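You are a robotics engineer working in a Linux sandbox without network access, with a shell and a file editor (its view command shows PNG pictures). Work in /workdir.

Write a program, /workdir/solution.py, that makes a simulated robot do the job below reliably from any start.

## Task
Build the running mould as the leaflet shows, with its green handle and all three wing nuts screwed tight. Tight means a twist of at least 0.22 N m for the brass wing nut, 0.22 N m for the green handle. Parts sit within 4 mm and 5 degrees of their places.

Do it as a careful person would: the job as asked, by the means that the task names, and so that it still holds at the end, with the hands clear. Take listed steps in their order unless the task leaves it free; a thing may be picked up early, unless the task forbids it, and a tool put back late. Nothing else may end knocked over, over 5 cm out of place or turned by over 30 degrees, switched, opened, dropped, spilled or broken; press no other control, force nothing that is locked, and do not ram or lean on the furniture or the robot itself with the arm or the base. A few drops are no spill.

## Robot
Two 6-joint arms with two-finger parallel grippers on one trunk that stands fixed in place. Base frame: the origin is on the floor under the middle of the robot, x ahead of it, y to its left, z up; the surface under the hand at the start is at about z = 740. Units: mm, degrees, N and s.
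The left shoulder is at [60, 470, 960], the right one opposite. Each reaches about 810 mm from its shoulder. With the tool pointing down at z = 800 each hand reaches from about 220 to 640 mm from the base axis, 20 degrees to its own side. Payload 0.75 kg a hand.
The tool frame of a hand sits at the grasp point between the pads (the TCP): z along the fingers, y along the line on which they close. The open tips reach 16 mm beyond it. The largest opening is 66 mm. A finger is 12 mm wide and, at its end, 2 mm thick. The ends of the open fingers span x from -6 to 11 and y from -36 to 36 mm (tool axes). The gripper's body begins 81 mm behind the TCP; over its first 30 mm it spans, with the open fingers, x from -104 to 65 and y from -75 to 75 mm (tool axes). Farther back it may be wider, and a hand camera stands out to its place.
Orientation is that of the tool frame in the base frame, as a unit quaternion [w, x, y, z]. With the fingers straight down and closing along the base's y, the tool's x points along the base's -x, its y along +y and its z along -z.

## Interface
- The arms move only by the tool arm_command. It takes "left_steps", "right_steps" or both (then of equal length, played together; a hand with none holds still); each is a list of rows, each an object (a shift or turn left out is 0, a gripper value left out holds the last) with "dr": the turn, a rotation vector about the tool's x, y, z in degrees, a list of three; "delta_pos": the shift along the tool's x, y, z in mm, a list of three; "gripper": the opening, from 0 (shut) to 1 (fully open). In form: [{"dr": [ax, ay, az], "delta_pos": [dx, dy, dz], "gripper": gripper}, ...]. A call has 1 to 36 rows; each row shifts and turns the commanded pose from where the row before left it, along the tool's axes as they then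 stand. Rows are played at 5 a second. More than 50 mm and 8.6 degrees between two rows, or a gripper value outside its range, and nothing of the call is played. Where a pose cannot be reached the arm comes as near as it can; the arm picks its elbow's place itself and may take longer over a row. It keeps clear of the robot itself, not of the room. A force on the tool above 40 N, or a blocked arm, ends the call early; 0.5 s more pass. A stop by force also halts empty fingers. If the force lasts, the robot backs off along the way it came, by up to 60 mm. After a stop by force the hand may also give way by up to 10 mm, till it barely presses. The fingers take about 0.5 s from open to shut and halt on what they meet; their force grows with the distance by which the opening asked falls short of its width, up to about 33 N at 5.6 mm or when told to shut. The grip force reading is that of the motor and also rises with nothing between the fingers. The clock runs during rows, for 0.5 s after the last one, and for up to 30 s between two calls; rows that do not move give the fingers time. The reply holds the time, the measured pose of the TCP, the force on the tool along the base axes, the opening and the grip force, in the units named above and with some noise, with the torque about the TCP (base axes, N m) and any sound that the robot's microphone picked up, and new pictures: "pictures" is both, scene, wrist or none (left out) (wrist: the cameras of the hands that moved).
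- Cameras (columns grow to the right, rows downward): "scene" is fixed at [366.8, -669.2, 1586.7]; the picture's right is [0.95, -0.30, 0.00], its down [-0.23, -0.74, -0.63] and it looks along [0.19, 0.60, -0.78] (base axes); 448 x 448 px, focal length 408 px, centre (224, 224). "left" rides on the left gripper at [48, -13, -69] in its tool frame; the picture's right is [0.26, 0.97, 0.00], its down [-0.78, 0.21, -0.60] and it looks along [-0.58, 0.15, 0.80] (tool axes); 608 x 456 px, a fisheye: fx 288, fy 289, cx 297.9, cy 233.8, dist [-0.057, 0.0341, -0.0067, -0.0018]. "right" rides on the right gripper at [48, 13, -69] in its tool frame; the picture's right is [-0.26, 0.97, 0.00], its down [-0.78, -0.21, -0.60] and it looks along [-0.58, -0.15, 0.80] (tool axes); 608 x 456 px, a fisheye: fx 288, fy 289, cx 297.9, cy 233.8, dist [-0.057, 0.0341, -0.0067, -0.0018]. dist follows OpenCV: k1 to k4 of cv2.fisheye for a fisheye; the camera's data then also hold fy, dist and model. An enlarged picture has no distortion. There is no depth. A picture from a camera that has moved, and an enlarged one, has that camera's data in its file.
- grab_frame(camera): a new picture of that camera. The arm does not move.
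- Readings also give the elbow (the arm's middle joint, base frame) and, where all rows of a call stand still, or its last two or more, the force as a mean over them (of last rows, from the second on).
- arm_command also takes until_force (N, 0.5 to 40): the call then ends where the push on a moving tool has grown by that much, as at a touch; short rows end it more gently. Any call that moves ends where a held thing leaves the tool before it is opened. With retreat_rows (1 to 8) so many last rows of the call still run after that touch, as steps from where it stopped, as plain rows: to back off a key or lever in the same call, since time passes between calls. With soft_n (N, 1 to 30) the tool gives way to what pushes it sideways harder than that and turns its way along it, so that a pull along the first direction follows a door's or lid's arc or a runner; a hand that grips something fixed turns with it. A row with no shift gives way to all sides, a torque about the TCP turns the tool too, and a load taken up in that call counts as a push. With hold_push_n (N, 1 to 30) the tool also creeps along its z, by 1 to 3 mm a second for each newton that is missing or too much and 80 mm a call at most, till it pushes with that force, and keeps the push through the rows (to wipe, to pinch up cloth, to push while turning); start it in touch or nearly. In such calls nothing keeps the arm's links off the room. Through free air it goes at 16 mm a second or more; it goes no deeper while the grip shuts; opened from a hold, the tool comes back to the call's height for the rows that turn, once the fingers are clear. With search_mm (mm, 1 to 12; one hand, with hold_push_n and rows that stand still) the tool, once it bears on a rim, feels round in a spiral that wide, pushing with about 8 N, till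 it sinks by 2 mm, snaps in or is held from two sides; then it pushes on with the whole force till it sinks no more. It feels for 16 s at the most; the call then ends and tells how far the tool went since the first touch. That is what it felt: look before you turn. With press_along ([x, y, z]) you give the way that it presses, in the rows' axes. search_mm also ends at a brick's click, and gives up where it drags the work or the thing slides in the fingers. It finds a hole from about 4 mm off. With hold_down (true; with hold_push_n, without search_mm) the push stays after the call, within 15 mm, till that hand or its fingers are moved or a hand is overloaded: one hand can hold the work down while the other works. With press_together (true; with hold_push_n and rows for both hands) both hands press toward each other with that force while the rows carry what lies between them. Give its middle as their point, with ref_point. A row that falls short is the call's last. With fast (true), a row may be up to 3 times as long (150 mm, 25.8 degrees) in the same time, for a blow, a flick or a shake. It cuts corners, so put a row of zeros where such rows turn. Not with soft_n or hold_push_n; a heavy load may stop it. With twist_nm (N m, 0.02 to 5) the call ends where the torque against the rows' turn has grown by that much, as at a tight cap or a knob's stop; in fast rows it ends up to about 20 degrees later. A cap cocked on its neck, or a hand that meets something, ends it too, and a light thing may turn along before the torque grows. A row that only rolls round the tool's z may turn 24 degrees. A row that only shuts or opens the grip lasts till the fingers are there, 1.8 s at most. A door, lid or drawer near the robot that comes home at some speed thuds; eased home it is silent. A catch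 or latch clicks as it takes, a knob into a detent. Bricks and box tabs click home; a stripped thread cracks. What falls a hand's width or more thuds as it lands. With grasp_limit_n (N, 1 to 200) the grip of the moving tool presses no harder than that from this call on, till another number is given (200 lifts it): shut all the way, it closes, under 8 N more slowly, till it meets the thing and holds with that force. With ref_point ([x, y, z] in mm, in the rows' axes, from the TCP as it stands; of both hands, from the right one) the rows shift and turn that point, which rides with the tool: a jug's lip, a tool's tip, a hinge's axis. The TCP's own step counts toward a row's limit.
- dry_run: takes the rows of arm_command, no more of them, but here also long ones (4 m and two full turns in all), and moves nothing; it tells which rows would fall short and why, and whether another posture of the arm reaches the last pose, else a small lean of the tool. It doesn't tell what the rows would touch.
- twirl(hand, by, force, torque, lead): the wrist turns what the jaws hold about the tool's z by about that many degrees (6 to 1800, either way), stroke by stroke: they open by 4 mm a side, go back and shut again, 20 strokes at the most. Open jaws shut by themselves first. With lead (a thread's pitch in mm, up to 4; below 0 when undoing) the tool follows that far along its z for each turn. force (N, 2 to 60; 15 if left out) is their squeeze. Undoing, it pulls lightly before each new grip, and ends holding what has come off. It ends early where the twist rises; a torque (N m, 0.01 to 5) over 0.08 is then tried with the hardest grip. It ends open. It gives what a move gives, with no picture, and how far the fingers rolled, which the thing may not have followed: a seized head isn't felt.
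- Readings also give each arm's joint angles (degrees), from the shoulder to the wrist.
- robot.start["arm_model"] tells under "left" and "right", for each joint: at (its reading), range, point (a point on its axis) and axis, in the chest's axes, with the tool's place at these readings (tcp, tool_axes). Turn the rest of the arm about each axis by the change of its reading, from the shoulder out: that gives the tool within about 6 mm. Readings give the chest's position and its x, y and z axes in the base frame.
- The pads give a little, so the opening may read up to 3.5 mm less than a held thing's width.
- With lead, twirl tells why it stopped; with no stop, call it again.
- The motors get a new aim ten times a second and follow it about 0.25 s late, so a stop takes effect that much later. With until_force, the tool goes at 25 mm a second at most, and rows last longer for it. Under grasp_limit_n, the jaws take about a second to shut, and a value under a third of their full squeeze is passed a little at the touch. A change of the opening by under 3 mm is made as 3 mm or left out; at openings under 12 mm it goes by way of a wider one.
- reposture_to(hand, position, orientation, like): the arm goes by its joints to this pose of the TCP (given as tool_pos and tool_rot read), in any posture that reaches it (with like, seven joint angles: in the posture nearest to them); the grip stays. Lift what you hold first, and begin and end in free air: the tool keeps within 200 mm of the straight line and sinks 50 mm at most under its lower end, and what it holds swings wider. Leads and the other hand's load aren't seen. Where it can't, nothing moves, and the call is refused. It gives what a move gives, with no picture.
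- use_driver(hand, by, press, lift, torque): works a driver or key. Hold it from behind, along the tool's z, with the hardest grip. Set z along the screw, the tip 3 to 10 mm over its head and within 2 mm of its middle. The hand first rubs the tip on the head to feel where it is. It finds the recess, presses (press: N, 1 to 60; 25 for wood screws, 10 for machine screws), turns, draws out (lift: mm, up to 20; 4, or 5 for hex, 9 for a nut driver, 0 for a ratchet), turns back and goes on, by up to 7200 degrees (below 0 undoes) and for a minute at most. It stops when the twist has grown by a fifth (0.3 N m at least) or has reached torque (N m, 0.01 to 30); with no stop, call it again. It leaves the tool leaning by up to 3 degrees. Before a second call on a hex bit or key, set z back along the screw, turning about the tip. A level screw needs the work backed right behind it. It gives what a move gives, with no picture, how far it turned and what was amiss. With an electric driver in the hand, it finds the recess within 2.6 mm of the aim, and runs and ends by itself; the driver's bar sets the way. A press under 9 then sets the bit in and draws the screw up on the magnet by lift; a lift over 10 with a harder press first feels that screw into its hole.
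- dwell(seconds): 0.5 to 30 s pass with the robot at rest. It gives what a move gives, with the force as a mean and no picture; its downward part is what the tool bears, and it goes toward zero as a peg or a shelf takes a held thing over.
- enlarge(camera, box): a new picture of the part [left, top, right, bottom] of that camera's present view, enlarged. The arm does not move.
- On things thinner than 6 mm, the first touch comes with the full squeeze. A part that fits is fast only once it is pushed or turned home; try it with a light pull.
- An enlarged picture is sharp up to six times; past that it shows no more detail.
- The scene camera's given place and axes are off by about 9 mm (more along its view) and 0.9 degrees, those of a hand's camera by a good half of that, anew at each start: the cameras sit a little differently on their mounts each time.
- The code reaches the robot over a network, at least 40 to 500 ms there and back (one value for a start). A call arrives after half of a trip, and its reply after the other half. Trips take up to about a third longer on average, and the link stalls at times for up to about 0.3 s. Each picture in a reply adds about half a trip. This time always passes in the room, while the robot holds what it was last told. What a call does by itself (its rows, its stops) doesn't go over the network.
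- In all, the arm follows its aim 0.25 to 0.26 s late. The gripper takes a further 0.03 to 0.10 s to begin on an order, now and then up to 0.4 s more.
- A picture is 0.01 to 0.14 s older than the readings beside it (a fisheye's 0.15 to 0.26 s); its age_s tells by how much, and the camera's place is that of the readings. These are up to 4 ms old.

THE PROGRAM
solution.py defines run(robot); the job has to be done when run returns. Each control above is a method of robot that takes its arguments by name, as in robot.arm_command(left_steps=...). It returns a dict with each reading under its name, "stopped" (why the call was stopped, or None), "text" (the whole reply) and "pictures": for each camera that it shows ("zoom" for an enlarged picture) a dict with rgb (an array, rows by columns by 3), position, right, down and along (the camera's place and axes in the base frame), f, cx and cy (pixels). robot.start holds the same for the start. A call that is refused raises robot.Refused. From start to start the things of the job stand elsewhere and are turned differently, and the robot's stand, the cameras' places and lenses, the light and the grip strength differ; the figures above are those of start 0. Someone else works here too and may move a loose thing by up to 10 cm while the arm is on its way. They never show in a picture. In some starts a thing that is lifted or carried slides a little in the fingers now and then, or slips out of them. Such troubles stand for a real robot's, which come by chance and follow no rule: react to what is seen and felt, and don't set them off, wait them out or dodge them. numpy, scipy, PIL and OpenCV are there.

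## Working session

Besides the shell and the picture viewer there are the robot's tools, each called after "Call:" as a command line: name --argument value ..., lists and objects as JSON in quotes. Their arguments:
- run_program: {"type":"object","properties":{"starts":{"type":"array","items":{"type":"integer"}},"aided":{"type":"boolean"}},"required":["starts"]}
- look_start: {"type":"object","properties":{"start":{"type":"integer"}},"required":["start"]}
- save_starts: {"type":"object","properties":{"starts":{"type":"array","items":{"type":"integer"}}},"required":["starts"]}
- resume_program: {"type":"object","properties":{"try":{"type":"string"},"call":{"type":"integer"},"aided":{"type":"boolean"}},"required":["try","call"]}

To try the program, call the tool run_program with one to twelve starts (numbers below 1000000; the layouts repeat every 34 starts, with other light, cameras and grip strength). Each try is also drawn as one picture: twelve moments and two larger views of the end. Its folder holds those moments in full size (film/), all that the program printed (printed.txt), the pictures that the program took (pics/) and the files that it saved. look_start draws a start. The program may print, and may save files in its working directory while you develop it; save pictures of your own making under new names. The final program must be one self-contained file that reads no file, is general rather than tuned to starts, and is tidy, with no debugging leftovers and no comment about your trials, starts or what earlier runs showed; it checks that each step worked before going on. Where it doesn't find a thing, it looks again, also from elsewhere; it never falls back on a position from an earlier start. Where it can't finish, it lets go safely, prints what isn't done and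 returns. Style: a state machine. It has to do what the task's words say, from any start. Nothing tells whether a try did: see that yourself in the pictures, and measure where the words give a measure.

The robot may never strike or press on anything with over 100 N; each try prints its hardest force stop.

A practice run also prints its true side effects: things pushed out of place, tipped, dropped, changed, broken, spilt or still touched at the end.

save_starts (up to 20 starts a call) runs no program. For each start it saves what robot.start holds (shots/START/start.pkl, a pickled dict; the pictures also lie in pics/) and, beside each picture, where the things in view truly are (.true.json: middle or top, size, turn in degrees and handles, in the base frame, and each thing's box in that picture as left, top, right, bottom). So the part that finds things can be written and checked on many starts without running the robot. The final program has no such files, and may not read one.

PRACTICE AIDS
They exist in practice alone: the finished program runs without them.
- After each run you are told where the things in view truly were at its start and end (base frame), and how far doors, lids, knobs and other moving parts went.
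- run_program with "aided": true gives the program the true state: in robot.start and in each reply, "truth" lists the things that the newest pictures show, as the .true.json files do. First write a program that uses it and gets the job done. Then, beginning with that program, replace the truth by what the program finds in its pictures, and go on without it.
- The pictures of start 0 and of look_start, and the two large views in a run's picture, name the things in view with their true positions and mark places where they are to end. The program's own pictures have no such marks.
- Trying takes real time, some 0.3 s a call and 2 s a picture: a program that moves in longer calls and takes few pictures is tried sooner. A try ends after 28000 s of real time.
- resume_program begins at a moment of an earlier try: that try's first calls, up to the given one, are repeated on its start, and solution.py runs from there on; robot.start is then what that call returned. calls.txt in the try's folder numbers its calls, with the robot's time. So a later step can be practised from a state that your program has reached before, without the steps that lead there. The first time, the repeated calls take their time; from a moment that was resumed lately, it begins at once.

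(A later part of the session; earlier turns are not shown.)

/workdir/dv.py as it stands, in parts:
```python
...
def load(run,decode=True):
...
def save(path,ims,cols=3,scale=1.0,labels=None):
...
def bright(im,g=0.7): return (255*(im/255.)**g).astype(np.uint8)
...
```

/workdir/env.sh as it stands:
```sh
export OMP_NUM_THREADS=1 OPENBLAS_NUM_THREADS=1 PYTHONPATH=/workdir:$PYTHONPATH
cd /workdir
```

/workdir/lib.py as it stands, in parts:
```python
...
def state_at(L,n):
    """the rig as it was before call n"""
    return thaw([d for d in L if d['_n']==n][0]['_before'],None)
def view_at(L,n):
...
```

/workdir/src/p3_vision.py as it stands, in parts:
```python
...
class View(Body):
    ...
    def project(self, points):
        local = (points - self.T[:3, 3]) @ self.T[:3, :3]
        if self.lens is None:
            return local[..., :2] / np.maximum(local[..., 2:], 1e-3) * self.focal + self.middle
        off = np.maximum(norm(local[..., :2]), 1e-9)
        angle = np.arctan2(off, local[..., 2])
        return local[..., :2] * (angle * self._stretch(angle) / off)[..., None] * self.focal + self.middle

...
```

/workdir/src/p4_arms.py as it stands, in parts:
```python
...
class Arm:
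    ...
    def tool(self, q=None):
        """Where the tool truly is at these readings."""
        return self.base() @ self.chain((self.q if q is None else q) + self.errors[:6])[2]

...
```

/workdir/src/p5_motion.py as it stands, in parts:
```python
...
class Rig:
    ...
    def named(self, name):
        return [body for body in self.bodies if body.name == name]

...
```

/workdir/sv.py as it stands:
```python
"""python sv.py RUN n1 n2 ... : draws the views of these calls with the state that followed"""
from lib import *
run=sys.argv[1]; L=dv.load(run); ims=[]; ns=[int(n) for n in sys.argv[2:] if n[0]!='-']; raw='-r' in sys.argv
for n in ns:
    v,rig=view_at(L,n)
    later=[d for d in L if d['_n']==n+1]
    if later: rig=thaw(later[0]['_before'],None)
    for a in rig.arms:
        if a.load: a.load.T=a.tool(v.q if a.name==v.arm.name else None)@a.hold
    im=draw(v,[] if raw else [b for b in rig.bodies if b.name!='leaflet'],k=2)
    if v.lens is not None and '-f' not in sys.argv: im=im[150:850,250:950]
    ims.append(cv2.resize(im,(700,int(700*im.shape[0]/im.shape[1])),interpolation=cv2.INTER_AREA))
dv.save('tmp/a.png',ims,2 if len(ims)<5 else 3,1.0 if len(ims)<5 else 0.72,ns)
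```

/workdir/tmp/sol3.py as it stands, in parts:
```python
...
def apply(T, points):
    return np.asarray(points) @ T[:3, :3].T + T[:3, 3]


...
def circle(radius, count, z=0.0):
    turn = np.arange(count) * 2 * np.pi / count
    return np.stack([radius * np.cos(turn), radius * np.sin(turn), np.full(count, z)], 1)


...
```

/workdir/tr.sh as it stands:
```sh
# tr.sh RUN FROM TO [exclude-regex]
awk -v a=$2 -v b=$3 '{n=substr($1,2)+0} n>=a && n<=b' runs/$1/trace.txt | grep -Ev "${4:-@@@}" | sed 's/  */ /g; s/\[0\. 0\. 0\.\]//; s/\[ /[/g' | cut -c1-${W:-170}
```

```bash
. /workdir/env.sh; cd /workdir; grep -hE "Setback|Lost|Stopped|Stuck" runs/045_start{4,16,25,14,1}/trace.txt | cut -c1-220; echo; W=150 bash tr.sh 045_start1 209 646 'inspect|track' | awk 'NR<60' 
```

```text
[1092] Stuck screw_on:2588>bring:2010>slide:1979 : there is no free way to move the nut
[1262] Setback screw_on:2588>start_thread:2272 : the nut has tipped in the fingers
[1680] Setback screw_on:2593>wrench:2441 : the nut is not tight yet
[1797] Setback screw_on:2593>wrench:2441 : the nut is not tight yet
[1907] Lost screw_on:2593>wrench:2437>sight:2295 : the nut is not on its stud
[528] Lost put_on:2581>bring:2017>pick:1913>confirm:1783 : the brace is not where it was
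[1069] Setback screw_on:2588>start_thread:2272 : the nut has tipped in the fingers
[1311] Setback screw_on:2588>bring:2017>pick:1917>line:945>posture:938 : the right arm cannot reach [ 709. -250.  758.]
[1576] Setback screw_on:2593>wrench:2441 : the nut is not tight yet
[1651] Lost screw_on:2589>run_down:2359>clasp:2337>straddle:2320>sight:2295 : the nut is not on its stud
[199] Setback put_on:2582>lower:2168>reach:1845>go:1002>route:996 : no free way for the left arm
[351] Lost screw_on:2588>bring:2019>put:1934>reach:1845>go:1002>follow:926>play:907 : the handle has slipped out of the fingers
[471] Lost screw_on:2588>bring:2010>slide:2000 : the handle has not slid as meant
[735] Setback screw_on:2588>bring:2022 : the handle does not get to its place
[150] Lost set_slipper:2572>bring:2017>pick:1924>withdraw:1854>line:948>follow:926>play:907 : the slipper has slipped out of the fingers
[1170] Setback screw_on:2588>start_thread:2272 : the nut has tipped in the fingers
[1442] Setback screw_on:2588>start_thread:2272 : the nut has tipped in the fingers
[1536] Setback screw_on:2588>start_thread:2272 : the nut has tipped in the fingers
[1647] Setback screw_on:2588>start_thread:2272 : the nut has tipped in the fingers
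[1620] Setback screw_on:2593>wrench:2441 : the nut is not tight yet

[209] == TEMPLATE cpu 144 wall 701
[209] template lS(292,393|t0) lG(308,124|t0)
[213] confirm template 0.90 [-1.02 -1.17 0.43 -1.4 -0.13 -0.11]
[216] confirm template 0.85 [0.04 -2. -0.49 -1.57 -0.08 0. ]
[222] template lG(308,124|t1)
[227] observer 6.77 [219.25 -37.47 89.9 ]
[235] feed [-0.1 -0.5 78.1] tip 0.3
[239] feed [0. 3.3 69.1] tip 0.1
[243] feed [0.8 -0.6 56.7] tip 1.8
[247] feed [0.7 0.1 49.4] tip 1.7
[251] feed [-0.7 -0.6 46.1] tip 1.8
[262] feed [2.2 -1.1 38.5] tip 0.1
[266] feed [3.4 -0.9 35.4] tip 0.1
[270] feed [2.6 -0.9 32.5] tip 0.0
[274] feed [2.6 -0.9 32.5] tip 0.3
[278] feed [2.3 -0.7 32.5] tip 0.6
[286] feed [2.6 -0.7 33. ] tip 0.1
[290] feed [2.2 -0.4 32.3] tip 0.4
[294] feed [2.4 -0. 32.6] tip 0.7
[302] feed [1.1 0. 33.8] tip 0.1
[306] feed [0.7 -0.4 32.5] tip 0.1
[310] feed [1. 0. 32.4] tip 0.5
[314] feed [0.2 -1. 32.6] tip 0.7
[322] feed [3.1 0.2 33. ] tip 0.0
[326] feed [3. -0.2 32.6] tip 0.1
[330] feed [2.8 -0.2 32.4] tip 0.1
[338] feed [1.4 0.2 33.5] tip 0.0
[342] feed [0.9 -0.1 32.3] tip 0.1
[346] feed [1.4 0. 32.5] tip 0.2
[350] feed [1.5 0.6 32.3] tip 0.2
[358] feed [1.1 -0.7 32.5] tip 0.1
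[362] feed [1.1 -0.3 32.2] tip 0.0
[366] feed [1.6 0.3 32.3] tip 0.1
[374] feed [3.4 -0.5 32.7] tip 0.1
[378] feed [3.6 -0.7 32.5] tip 0.5
[382] feed [3.6 -0.8 32.5] tip 1.7
[390] feed [1.2 0.1 32.5] tip 0.1
[394] feed [1. 0. 32.4] tip 0.1
[398] feed [1.9 0.3 32.4] tip 0.1
[406] feed [3.4 -0.3 32.3] tip 0.1
[410] feed [3.2 -0.5 32.3] tip 0.1
[414] feed [3.3 -0.6 32.4] tip 1.1
[422] feed [0.1 0.1 32.4] tip 0.1
[426] feed [0.6 0.9 32.4] tip 0.8
[430] feed [0.8 0.3 32.2] tip 0.8
[438] feed [1.2 0.1 32.4] tip 0.2
[442] feed [1.4 0.5 32.3] tip 1.2
[446] feed [1. -0.1 32.3] tip 1.3
[454] feed [2.8 0.1 33.7] tip 0.1
[458] feed [2.5 -0.3 32.4] tip 0.0
[462] feed [2.9 0. 32.3] tip 0.1
[466] feed [2.8 -0.3 32.5] tip 1.4
[474] feed [1.3 -1.1 34.4] tip 0.1
[478] feed [1.3 -0.2 32.9] tip 0.0
[482] feed [1.1 -0.3 32.6] tip 0.2
[486] feed [1.3 0. 32.5] tip 0.4
[494] feed [1. 0.2 32.6] tip 0.0
[498] feed [1.1 0.4 32.6] tip 0.5
[502] feed [0.9 0.2 32.6] tip 0.6
```

```bash
. /workdir/env.sh; cd /workdir; W=190 bash tr.sh 045_start1 222 258 'feed'; W=150 bash tr.sh 045_start1 503 646 'inspect' | cut -c1-190; cat t_tr.py
```

```text
[222] inspect template 0.86 [-0.63 -1.03 0.18 0.72 -0.15 -0.11] 22.80 
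[222] template lG(308,124|t1)
[225] inspect template 0.88 [-0.07 -0.97 0.44 0.88 -0.26 0.08] 22.80 
[225] track 0.67 246 [0.45 0.36 -0.02 -0.12] stock yaw -0.11
[227] observer 6.77 [219.25 -37.47 89.9 ]
[230] inspect template 0.71 [2.47 -0.97 -0.42 0.87 0.04 0.07] 22.80 
[230] track 0.73 674 [-0.15 0.29 -0.03 0.02] stock yaw -0.13 [1.71 0.29 -0.29 0.01 -0.04 0. ] [0.14 -0.34 -0.06 -0.08 -0.06 0.03]
[258] inspect template 0.62 [-0.3 -0.07 -0.23 0.03 -0.16 -0.02] 22.60 
[258] track 0.72 500 [-0.33 0.9 -0.14 0.19] stock yaw -0.29 [-0.22 -0.03 -0.36 -0.02 0.13 0.01] [-0.09 -0.52 -0.36 -0.12 -0.03 0.01]
[506] track 0.73 589 [-0.21 0.9 -0.26 0.01] stock yaw -0.29 [0.4 0.05 -0.1 -0.04 0.17 0.02] [0.02 -0.35 -0.4 -0.12 -0.07 -0.07]
[510] feed [0.4 0. 32.7] tip 0.1
[514] feed [0.5 0.3 32.6] tip 0.0
[518] feed [0.8 0.8 32.5] tip 0.0
[522] track 0.74 594 [-0.11 0.46 -0.33 0.03] stock yaw -0.29 [0.23 0.02 0.08 -0.08 0.31 0.02] [-0. -0.3 -0.44 -0.13 -0.05 -0.07]
[526] feed [3.3 -1.1 32.4] tip 0.1
[530] feed [3.1 -0.9 30.7] tip 0.1
[534] feed [3.1 -1.1 29.1] tip 0.1
[538] feed [3.5 0.5 27.9] tip 0.1
[542] feed [1.9 -0.4 24.3] [2.2 -0.4 24.3] tip 0.0
[546] feed [1.5 0.2 21.8] [1.9 0.3 21.6] tip 0.0
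[550] feed [2.1 -0. 20.1] [2.1 -0. 20.1] tip 0.1
[554] feed [1.7 -0.2 17.9] [1.8 -0.1 17.6] tip 0.1
[558] feed [1.7 -0.4 16.2] [1.8 -0.3 15.9] tip 0.0
[562] feed [1.6 -0.7 14.3] [1.9 -0.7 14.3] tip 0.0
[566] feed [1.6 -0.7 14. ] [1.9 -0.7 13.9] tip 0.0
[570] feed [1.4 -0.7 13.9] [1.8 -0.6 13.7] tip 0.1
[574] track 0.71 585 [-0.28 0.53 -0.21 -0.07] stock yaw -0.29 [0.11 0.02 -0.7 0.01 -0.17 -0.01] [0.07 -0.54 -0.27 -0.15 -0. -0.01]
[578] feed [2.3 -0.6 15.3] [2.8 -0.5 14.8] tip 0.1
[582] feed [2.9 0.2 15.1] [2.9 0.2 14.8] tip 0.1
[586] feed [2.6 -0. 14. ] [2.9 0. 13.8] tip 0.1
[590] feed [2.3 0.1 14. ] [2.8 0.1 13.8] tip 0.1
[594] feed [2.3 0.1 13.9] [2.9 0.2 13.7] tip 0.1
[598] track 0.72 587 [-0.27 0.69 -0.29 0.03] stock yaw -0.29 [0.41 0.09 -0.71 0.02 -0.2 -0. ] [0.14 -0.44 -0.36 -0.16 0.01 -0.05]
[602] feed [3.2 -0.9 15.6] [2.8 -0.9 15.2] tip 0.0
[606] feed [3.5 -1.4 13.8] [2.8 -1.4 13.9] tip 0.0
[610] feed [2.5 -0.8 12.5] [2.8 -0.7 12.2] tip 0.0
[614] feed [2.4 -0.5 11.1] [2.7 -0.5 10.9] tip 0.1
[618] feed [2.9 0. 9.3] [2.9 0. 9.3] tip 0.1
[622] feed [0.8 0.2 7.3] [0.9 0.2 7.4] [0.8 0.2 7.4] tip 0.0
[626] feed [0.6 -0.1 5. ] [1. -0.1 4.6] [1. -0.1 4.5] tip 0.0
[630] feed [0.5 -0.6 2.3] [0.9 -0.6 2.2] [1. -0.6 2.2] tip 0.1
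[634] feed [0.7 -0.2 0.5] [0.7 -0.1 0.3] [0.7 -0.2 0.2] tip 0.1
[638] feed [0.7 0.1 0.4] [1. 0.1 0.2] [1. 0.1 0.2] tip 0.1
[642] feed [0.7 0.1 0.3] [1.1 0.1 0.2] [1. 0.1 0.2] tip 0.1
[646] track 0.79 636 [-0.28 0.13 -0.16 -0.09] stock yaw 0.08
[646] == HANDLE cpu 172 wall 1370
[646] handle rS(447,-209|t0) rD(391,-179|t0) lD(391,-179|t39) lD(580,200|t38) lD(580,200|t0) lG(297,164|t0)
"""python t_tr.py RUN name a-b : changes of a thing's truth"""
import sys,dv,numpy as np
L=dv.load(sys.argv[1],False); a,b=map(int,sys.argv[3].split('-')); last=None; seen=None
for d in L:
    if a<=d['_n']<=b:
        t=[(*x['centre'],x['yaw'],x.get('tilt')) for x in d.get('truth') or [] if sys.argv[2] in x['name']]
        if len(sys.argv)>4: t=[x for x in t if np.hypot(x[0]-float(sys.argv[4]),x[1]-float(sys.argv[5]))<60]
        if t and t!=last: print(d['_n'],'(last seen',seen,')',t); last=t
        if t: seen=d['_n']
        if 'sound' in d and d['sound']: print(d['_n'],'sound',d['sound'])
```

```bash
. /workdir/env.sh; cd /workdir; timeout 200 python sv.py 045_start1 273 274 -f
```

```text
(no output)
```

View /workdir/tmp/a.png

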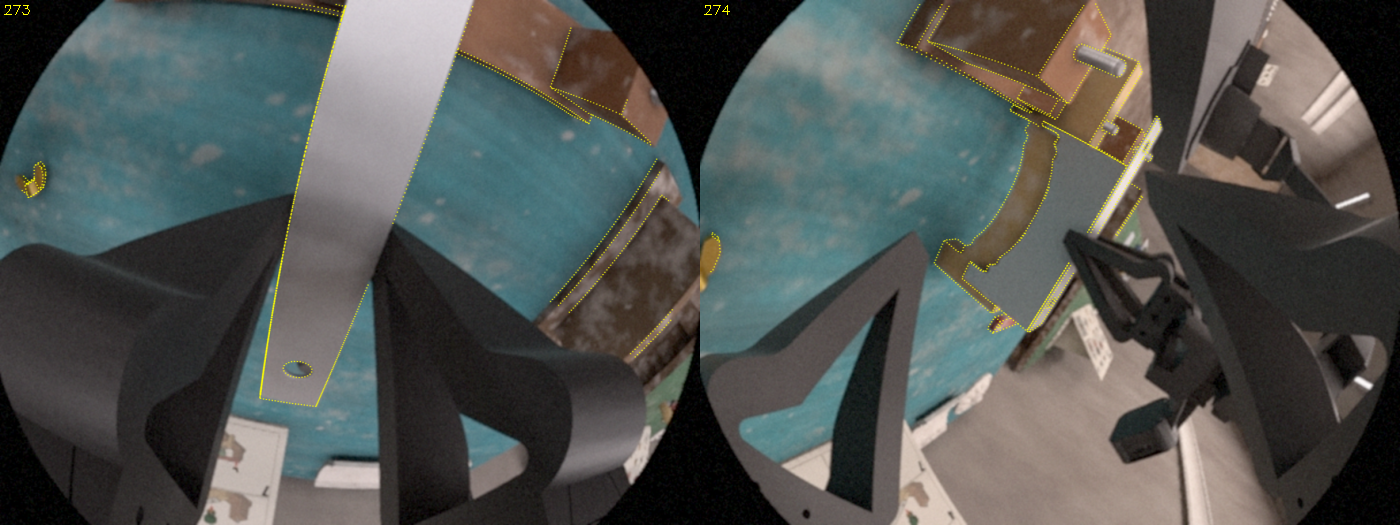

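```bash
. /workdir/env.sh; cd /workdir; timeout 300 python - <<'E'
from lib import *
L=dv.load('045_start1'); ims=[];ns=[]
for n in (261,273,293,313,329,349,381,429,465,525,533,545):
    v,rig=view_at(L,n); rig=state_at(L,n+2); a=rig.arms[0]; t=a.load; t.T=a.tool(v.q)@a.hold
    st=rig.named('stock')[0]
    k=8; u=v.project(apply(t.T,[0,132,72])); 
    im=cv2.resize(dv.bright(v.rgb),None,fx=k,fy=k,interpolation=cv2.INTER_CUBIC)
    for P,col in((apply(t.T,circle(5,20,72)+[0,132,0]),(255,255,0)),(apply(st.T,circle(3.7,20,102.7)+[0,132,0]),(255,0,0))):
        for p in (v.project(P)+0.5)*k-0.5: cv2.circle(im,tuple(p.round().astype(int)),2,col,-1)
    x,y=(u*k).astype(int); ims.append(im[y-130:y+130,x-170:x+170]); ns.append(n)
dv.save('tmp/a.png',ims,4,1.0,ns)
print(v.project(apply(t.T,[[0,132,72],[3,132,72],[0,135,72]])))
E
timeout 100 python t_tr.py 045_start1 stock 200-650 | head -30
```

```text
[[257.67 338.06]
 [249.66 336.87]
 [256.4  343.05]]
200 (last seen None ) [(366.0, 135.0, 791.0, -80.0, 0)]
240 (last seen 239 ) [(366.0, 135.0, 791.0, -80.0, 1)]
244 (last seen 243 ) [(366.0, 135.0, 791.0, -80.0, 0)]
248 (last seen 247 ) [(366.0, 136.0, 791.0, -80.0, 1)]
249 (last seen 248 ) [(366.0, 135.0, 791.0, -80.0, 1)]
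252 (last seen 251 ) [(366.0, 136.0, 791.0, -80.0, 1)]
254 (last seen 253 ) [(366.0, 137.0, 791.0, -80.0, 1)]
255 (last seen 254 ) [(366.0, 137.0, 791.0, -80.0, 0)]
256 (last seen 255 ) [(366.0, 137.0, 791.0, -80.0, 1)]
259 (last seen 258 ) [(365.0, 138.0, 791.0, -80.0, 1)]
263 (last seen 262 ) [(365.0, 140.0, 791.0, -80.0, 0)]
279 (last seen 278 ) [(365.0, 141.0, 791.0, -80.0, 0)]
280 (last seen 279 ) [(365.0, 142.0, 791.0, -80.0, 0)]
295 (last seen 294 ) [(364.0, 143.0, 791.0, -80.0, 0)]
299 (last seen 298 ) [(364.0, 143.0, 791.0, -79.0, 0)]
319 (last seen 318 ) [(364.0, 145.0, 791.0, -79.0, 0)]
331 (last seen 330 ) [(364.0, 146.0, 791.0, -79.0, 0)]
343 (last seen 342 ) [(364.0, 145.0, 791.0, -79.0, 0)]
345 (last seen 344 ) [(364.0, 146.0, 791.0, -79.0, 0)]
351 (last seen 350 ) [(363.0, 147.0, 791.0, -79.0, 1)]
355 (last seen 354 ) [(363.0, 147.0, 791.0, -79.0, 0)]
367 (last seen 366 ) [(363.0, 148.0, 791.0, -79.0, 0)]
371 (last seen 370 ) [(362.0, 149.0, 791.0, -79.0, 0)]
375 (last seen 374 ) [(362.0, 150.0, 791.0, -79.0, 0)]
379 (last seen 378 ) [(362.0, 151.0, 791.0, -79.0, 0)]
383 (last seen 382 ) [(361.0, 152.0, 791.0, -79.0, 1)]
387 (last seen 386 ) [(361.0, 152.0, 791.0, -79.0, 0)]
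395 (last seen 394 ) [(362.0, 151.0, 791.0, -79.0, 0)]
399 (last seen 398 ) [(361.0, 153.0, 791.0, -79.0, 0)]
400 (last seen 399 ) [(361.0, 153.0, 791.0, -79.0, 1)]
```

View /workdir/tmp/a.png

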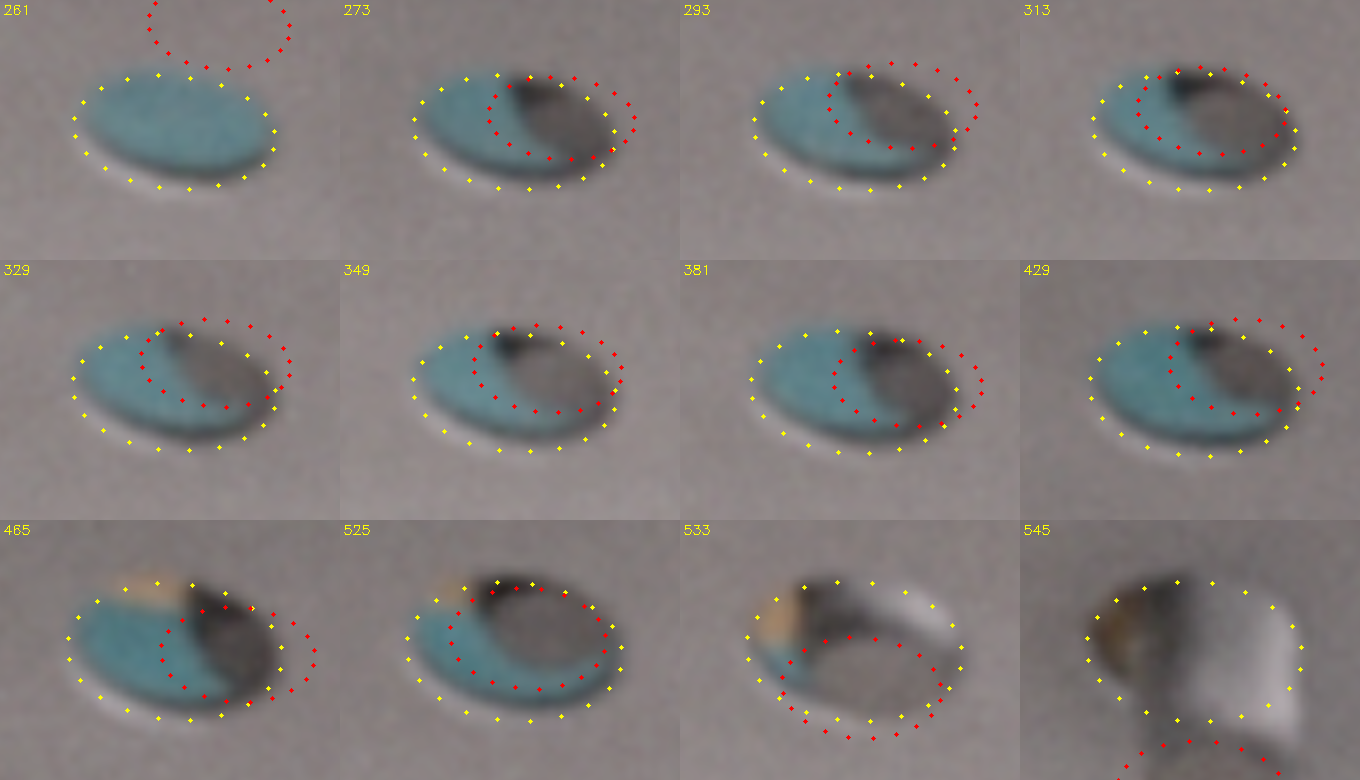

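```bash
. /workdir/env.sh; cd /workdir; for f in runs/04[45]_*/trace.txt; do echo $f; awk '/observer/{print; n=0; on=1; first=$1} on&&/feed/{n++; last=$0} on&&/==/{print "   feeds",n,"last",last; on=0}' $f | sed 's/  */ /g' | cut -c1-150; done; cat src/p3_*.py | sed -n 60,204p
```

```text
runs/044_start13/trace.txt
[252] observer 6.94 [-98.06 79.08 143.69]
runs/045_start1/trace.txt
[227] observer 6.77 [219.25 -37.47 89.9 ]
 feeds 84 last [642] feed [0.7 0.1 0.3] [1.1 0.1 0.2] [1. 0.1 0.2] tip 0.1
[892] observer 7.09 [ -9.87 -222.26 91.05]
 feeds 20 last [981] feed [ 1.3 -0.3 -0.5] [ 1.3 -0.5 0.7] tip 2.2
[1006] observer 5.04 [117.03 103.14 109.29]
 feeds 11 last [1060] feed [ 0.2 0.3 -0.1] [0.2 0.6 0.7] tip 1.3
runs/045_start14/trace.txt
[401] observer 7.45 [ 178.71 -212.9 113.54]
 feeds 26 last [514] feed [ 0.4 -0.9 -0.4] [ 0.6 -1. 0.1] [ 0.6 -0.9 0.1] tip 0.2
[711] observer 6.44 [ -37.95 -219.11 89.86]
 feeds 20 last [798] feed [-1.5 -0.7 -0.2] [-1.5 -0.7 0.2] tip 0.5
[821] observer 6.52 [199.16 -98.04 90.38]
 feeds 15 last [889] feed [ 1.2 -0.2 0.6] [ 1.2 -0.3 1. ] tip 0.3
runs/045_start16/trace.txt
[267] observer 6.87 [-153.48 28.36 109.62]
 feeds 14 last [334] feed [-0.7 0.8 -0.3] [-1.6 0.8 -0.4] [-1.7 0.8 -0.4] tip 0.3
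[647] observer 5.98 [-58.23 112.29 141.88]
 feeds 16 last [718] feed [-1. 0.3 0.2] [-1. 0.5 0.7] tip 1.6
[744] observer 5.43 [-130.82 -118.46 72.11]
 feeds 15 last [812] feed [-1.3 0.2 0.2] [-1.3 -0.2 0.5] tip 0.8
runs/045_start25/trace.txt
[241] observer 6.79 [ 40.02 -220.34 88.34]
 feeds 19 last [328] feed [ 0.6 -1.3 -0.3] [ 0.6 -1.3 -0.3] [ 0.6 -1.3 -0.3] tip 0.3
runs/045_start4/trace.txt
[353] observer 9.40 [-229.95 -83.08 174.64]
 feeds 20 last [443] feed [ 0.1 -0.2 -0.5] [-0.6 -0.2 -0. ] [-0.6 -0.2 0. ] tip 0.2
[686] observer 5.27 [135.63 -78.94 111.58]
 feeds 18 last [769] feed [-0.1 0.4 -0.5] [-0.1 0.5 0.2] tip 0.5
[819] observer 5.92 [ 36.79 -150.32 112.45]
 feeds 16 last [895] feed [ 1.2 -0.6 1.1] [1.2 0.3 1.1] tip 3.0
runs/045_start9/trace.txt
            local = unit(np.concatenate([flat, np.ones_like(flat[..., :1])], -1))
        else:
            angle = off = np.maximum(norm(flat), 1e-9)[..., None]
            for _ in range(5):
                angle = off / self._stretch(angle)
            local = np.concatenate([flat / off * np.sin(angle), np.cos(angle)], -1)
        return local @ self.T[:3, :3].T

    def ground(self, pixels, z=BENCH):
        rays = self.rays(pixels)
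        return self.centre + rays * (z - self.centre[2]) / np.minimum(rays[..., 2:], -1e-3)

    def shows(self, pixels, margin=3):
        inside = ((pixels >= margin) & (pixels < self.size - 1 - margin)).all(-1)
        if self.lens is not None:
            inside &= norm(pixels - self.middle) < IMAGE_CIRCLE - margin
        return inside

    def sees(self, points, bodies=()):
        """Which points lie in the picture with none of these bodies or the robot before them."""
        seen = self.shows(self.project(points))
        for body, grow in [(b, -0.2) for b in bodies] + [(b, 0.8) for b in self.blinds]:
            towards = body.centre - self.centre
            along = np.clip((points - self.centre) @ towards / norm(points - self.centre) ** 2, 0, 1)
            near = seen & (norm((points - self.centre) * along[:, None] - towards) < body.shape.radius + 2)
            if near.any():
                back = inv(body.T)
                seen[near] = ~body.shape.hides(apply(back, self.centre), apply(back, points[near]), grow)
        return seen

    def smooth(self):
        if 'smooth' not in self.cache:
            self.cache['smooth'] = cv2.GaussianBlur(np.sqrt(self.rgb.astype(np.float32) + 8), (0, 0), 0.7)
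        return self.cache['smooth']


IMAGE_CIRCLE = 292
CAMERA = Shape().block(*[(-10, 10)] * 3).done()


def sample(image, pixels):
    """The image between its pixels; pixels has two leading axes."""
    return cv2.remap(image, pixels.astype(np.float32), None, cv2.INTER_LINEAR, borderMode=cv2.BORDER_REPLICATE)


def edge_points(view, body, bodies, spacing):
    """Points so many pixels apart on the body's visible edges: their edge, share along it and place."""
    edges = body.shape.contours(apply(inv(body.T), view.centre))
    whole = np.flatnonzero(np.isfinite(edges).all((1, 2)))
    ends = apply(body.T, edges[whole])
    lengths = norm(np.diff(unit(ends - view.centre), axis=1))[:, 0] * view.focal[0]
    run = np.concatenate([[0], np.cumsum(lengths)])
    at = np.arange(spacing / 2, run[-1], spacing)
    index = np.searchsorted(run, at) - 1
    share = (at - run[index]) / lengths[index]
    points = ends[index, 0] + share[:, None] * (ends[index, 1] - ends[index, 0])
    seen = view.sees(points, bodies)
    return whole[index[seen]], share[seen], edges[whole[index[seen]]]


class Edges:
    """The steps of colour that a picture shows across a body's edges, up to reach pixels off."""

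    def __init__(self, view, body, bodies, reach, spacing=5.0):
        self.view, self.body = view, body
        self.index, self.share, ends = edge_points(view, body, bodies, spacing)
        self.points = ends[:, 0] + self.share[:, None] * (ends[:, 1] - ends[:, 0])
        if not len(ends):
            return
        self.pixels = view.project(apply(body.T, self.points))
        along = unit(view.project(apply(body.T, self.points + 0.1 * unit(ends[:, 1] - ends[:, 0]))) - self.pixels)
        self.across = along[:, ::-1] * [1, -1]
        offsets = np.arange(-reach - 2, reach + 3)
        line = self.pixels[:, None] + self.across[:, None] * offsets[:, None]
        profile = sum(sample(view.smooth(), line + k * along[:, None]) for k in (-1.5, 0, 1.5)) / 3
        step = norm(profile[:, 2:] - profile[:, :-2])
        left, mid, right = step[:, :-2], step[:, 1:-1], step[:, 2:]
        peak = (mid >= left) & (mid > right) & view.shows(line[:, 2:-2])
        strength = np.where(peak, np.clip((mid - 0.22) / 0.6, 0, 1), 0)
        place = offsets[2:-2] + 0.5 * (right - left) / np.maximum(2 * mid - left - right, 1e-6)
        best = np.argsort(-np.where(peak, mid, 0), 1)[:, :4]
        self.strength = np.take_along_axis(strength, best, 1)
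        self.offset = np.take_along_axis(np.where(peak, place, 0), best, 1)

    def misses(self, width):
        """For each point: how far it lies from its likeliest step, and that step's weight."""
        moved = ((self.view.project(apply(self.body.T, self.points)) - self.pixels) * self.across).sum(1)
        miss = moved[:, None] - self.offset
        weight = self.strength / (1 + (miss / width) ** 2) ** 2
        best = weight.argmax(1)[:, None]
        return np.take_along_axis(miss, best, 1)[:, 0], np.take_along_axis(weight, best, 1)[:, 0]

    def slopes(self):
        """The points in the room, and how their misses grow as they move along its axes."""
        points = apply(self.body.T, self.points)
        pixels = self.view.project(points + 0.01 * np.vstack([np.zeros(3), np.eye(3)])[:, None])
        return points, ((pixels[1:] - pixels[0]) * self.across).sum(-1).T / 0.01


def nudge(thing, step):
    thing.T = shifted(turned(thing.T, rmat(step[3:]), thing.centre), step[:3])


def slack(shifts, turns, axes=np.eye(3), pivot=np.zeros(3)):
    """The weight of a guess that may be off by so much along and about these axes, at a pivot so far from its middle."""
    carry = np.eye(6)
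    carry[:3, 3:] = np.radians(np.cross(np.eye(3), pivot)).T
    return carry.T @ block_diag(*(axes @ np.diag(np.ones(3) / np.square(off)) @ axes.T for off in (shifts, turns))) @ carry


def fit(views, loose, fixed=(), reaches=(8, 4, 2), spacing=5.0):
    """Moves bodies till their edges lie on those in the pictures; loose maps each, and any view that may move, to its slack.

    Returns for each body the share of its edge points that found an edge, and their number.
    """
    things = sorted(loose, key=lambda thing: thing.base is None)
    bodies, seats = [thing for thing in things if thing not in views], [thing.seat for thing in things]
    slot = {thing: slice(6 * i, 6 * i + 6) for i, thing in enumerate(things)}
    prior = block_diag(*(loose[thing] for thing in things))
    for reach in reaches:
        found = [Edges(view, body, bodies + list(fixed), reach, spacing) for view in views for body in bodies]
        found = [edges for edges in found if len(edges.points)]
        for width in (0.7 * reach, 0.45 * reach, 0.35 * reach):
            guesses = [thing.at(thing.T @ inv(thing.seat) @ seat) for thing, seat in zip(things, seats)]
            drift = np.concatenate([np.r_[t.centre - g.centre, rvec(t.T[:3, :3] @ g.T[:3, :3].T)] for t, g in zip(things, guesses)])
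            H, g = prior, prior @ drift
            for edges in found:
                miss, weight = edges.misses(width)
                points, slopes = edges.slopes()
                J = np.zeros((len(miss), len(prior)))
                for thing, way in ((edges.body, 1), (edges.body.base, 1), (edges.view, -1)):
                    if thing in slot:
                        J[:, slot[thing]] = way * np.hstack([slopes, np.radians(np.cross(points - thing.centre, slopes))])
                weight = weight / (0.7 + 0.3 * reach) ** 2
                H, g = H + J.T @ (J * weight[:, None]), g + J.T @ (weight * miss)
            step = -np.linalg.solve(H, g)
            for thing in things:
                nudge(thing, step[slot[thing]])
    result = {}
    for body in bodies:
        weights = np.concatenate([edges.misses(1.5)[1] for edges in found if edges.body is body] + [[]])
        result[body] = float(weights.sum() / max(len(weights), 1)), len(weights)
    return result
```

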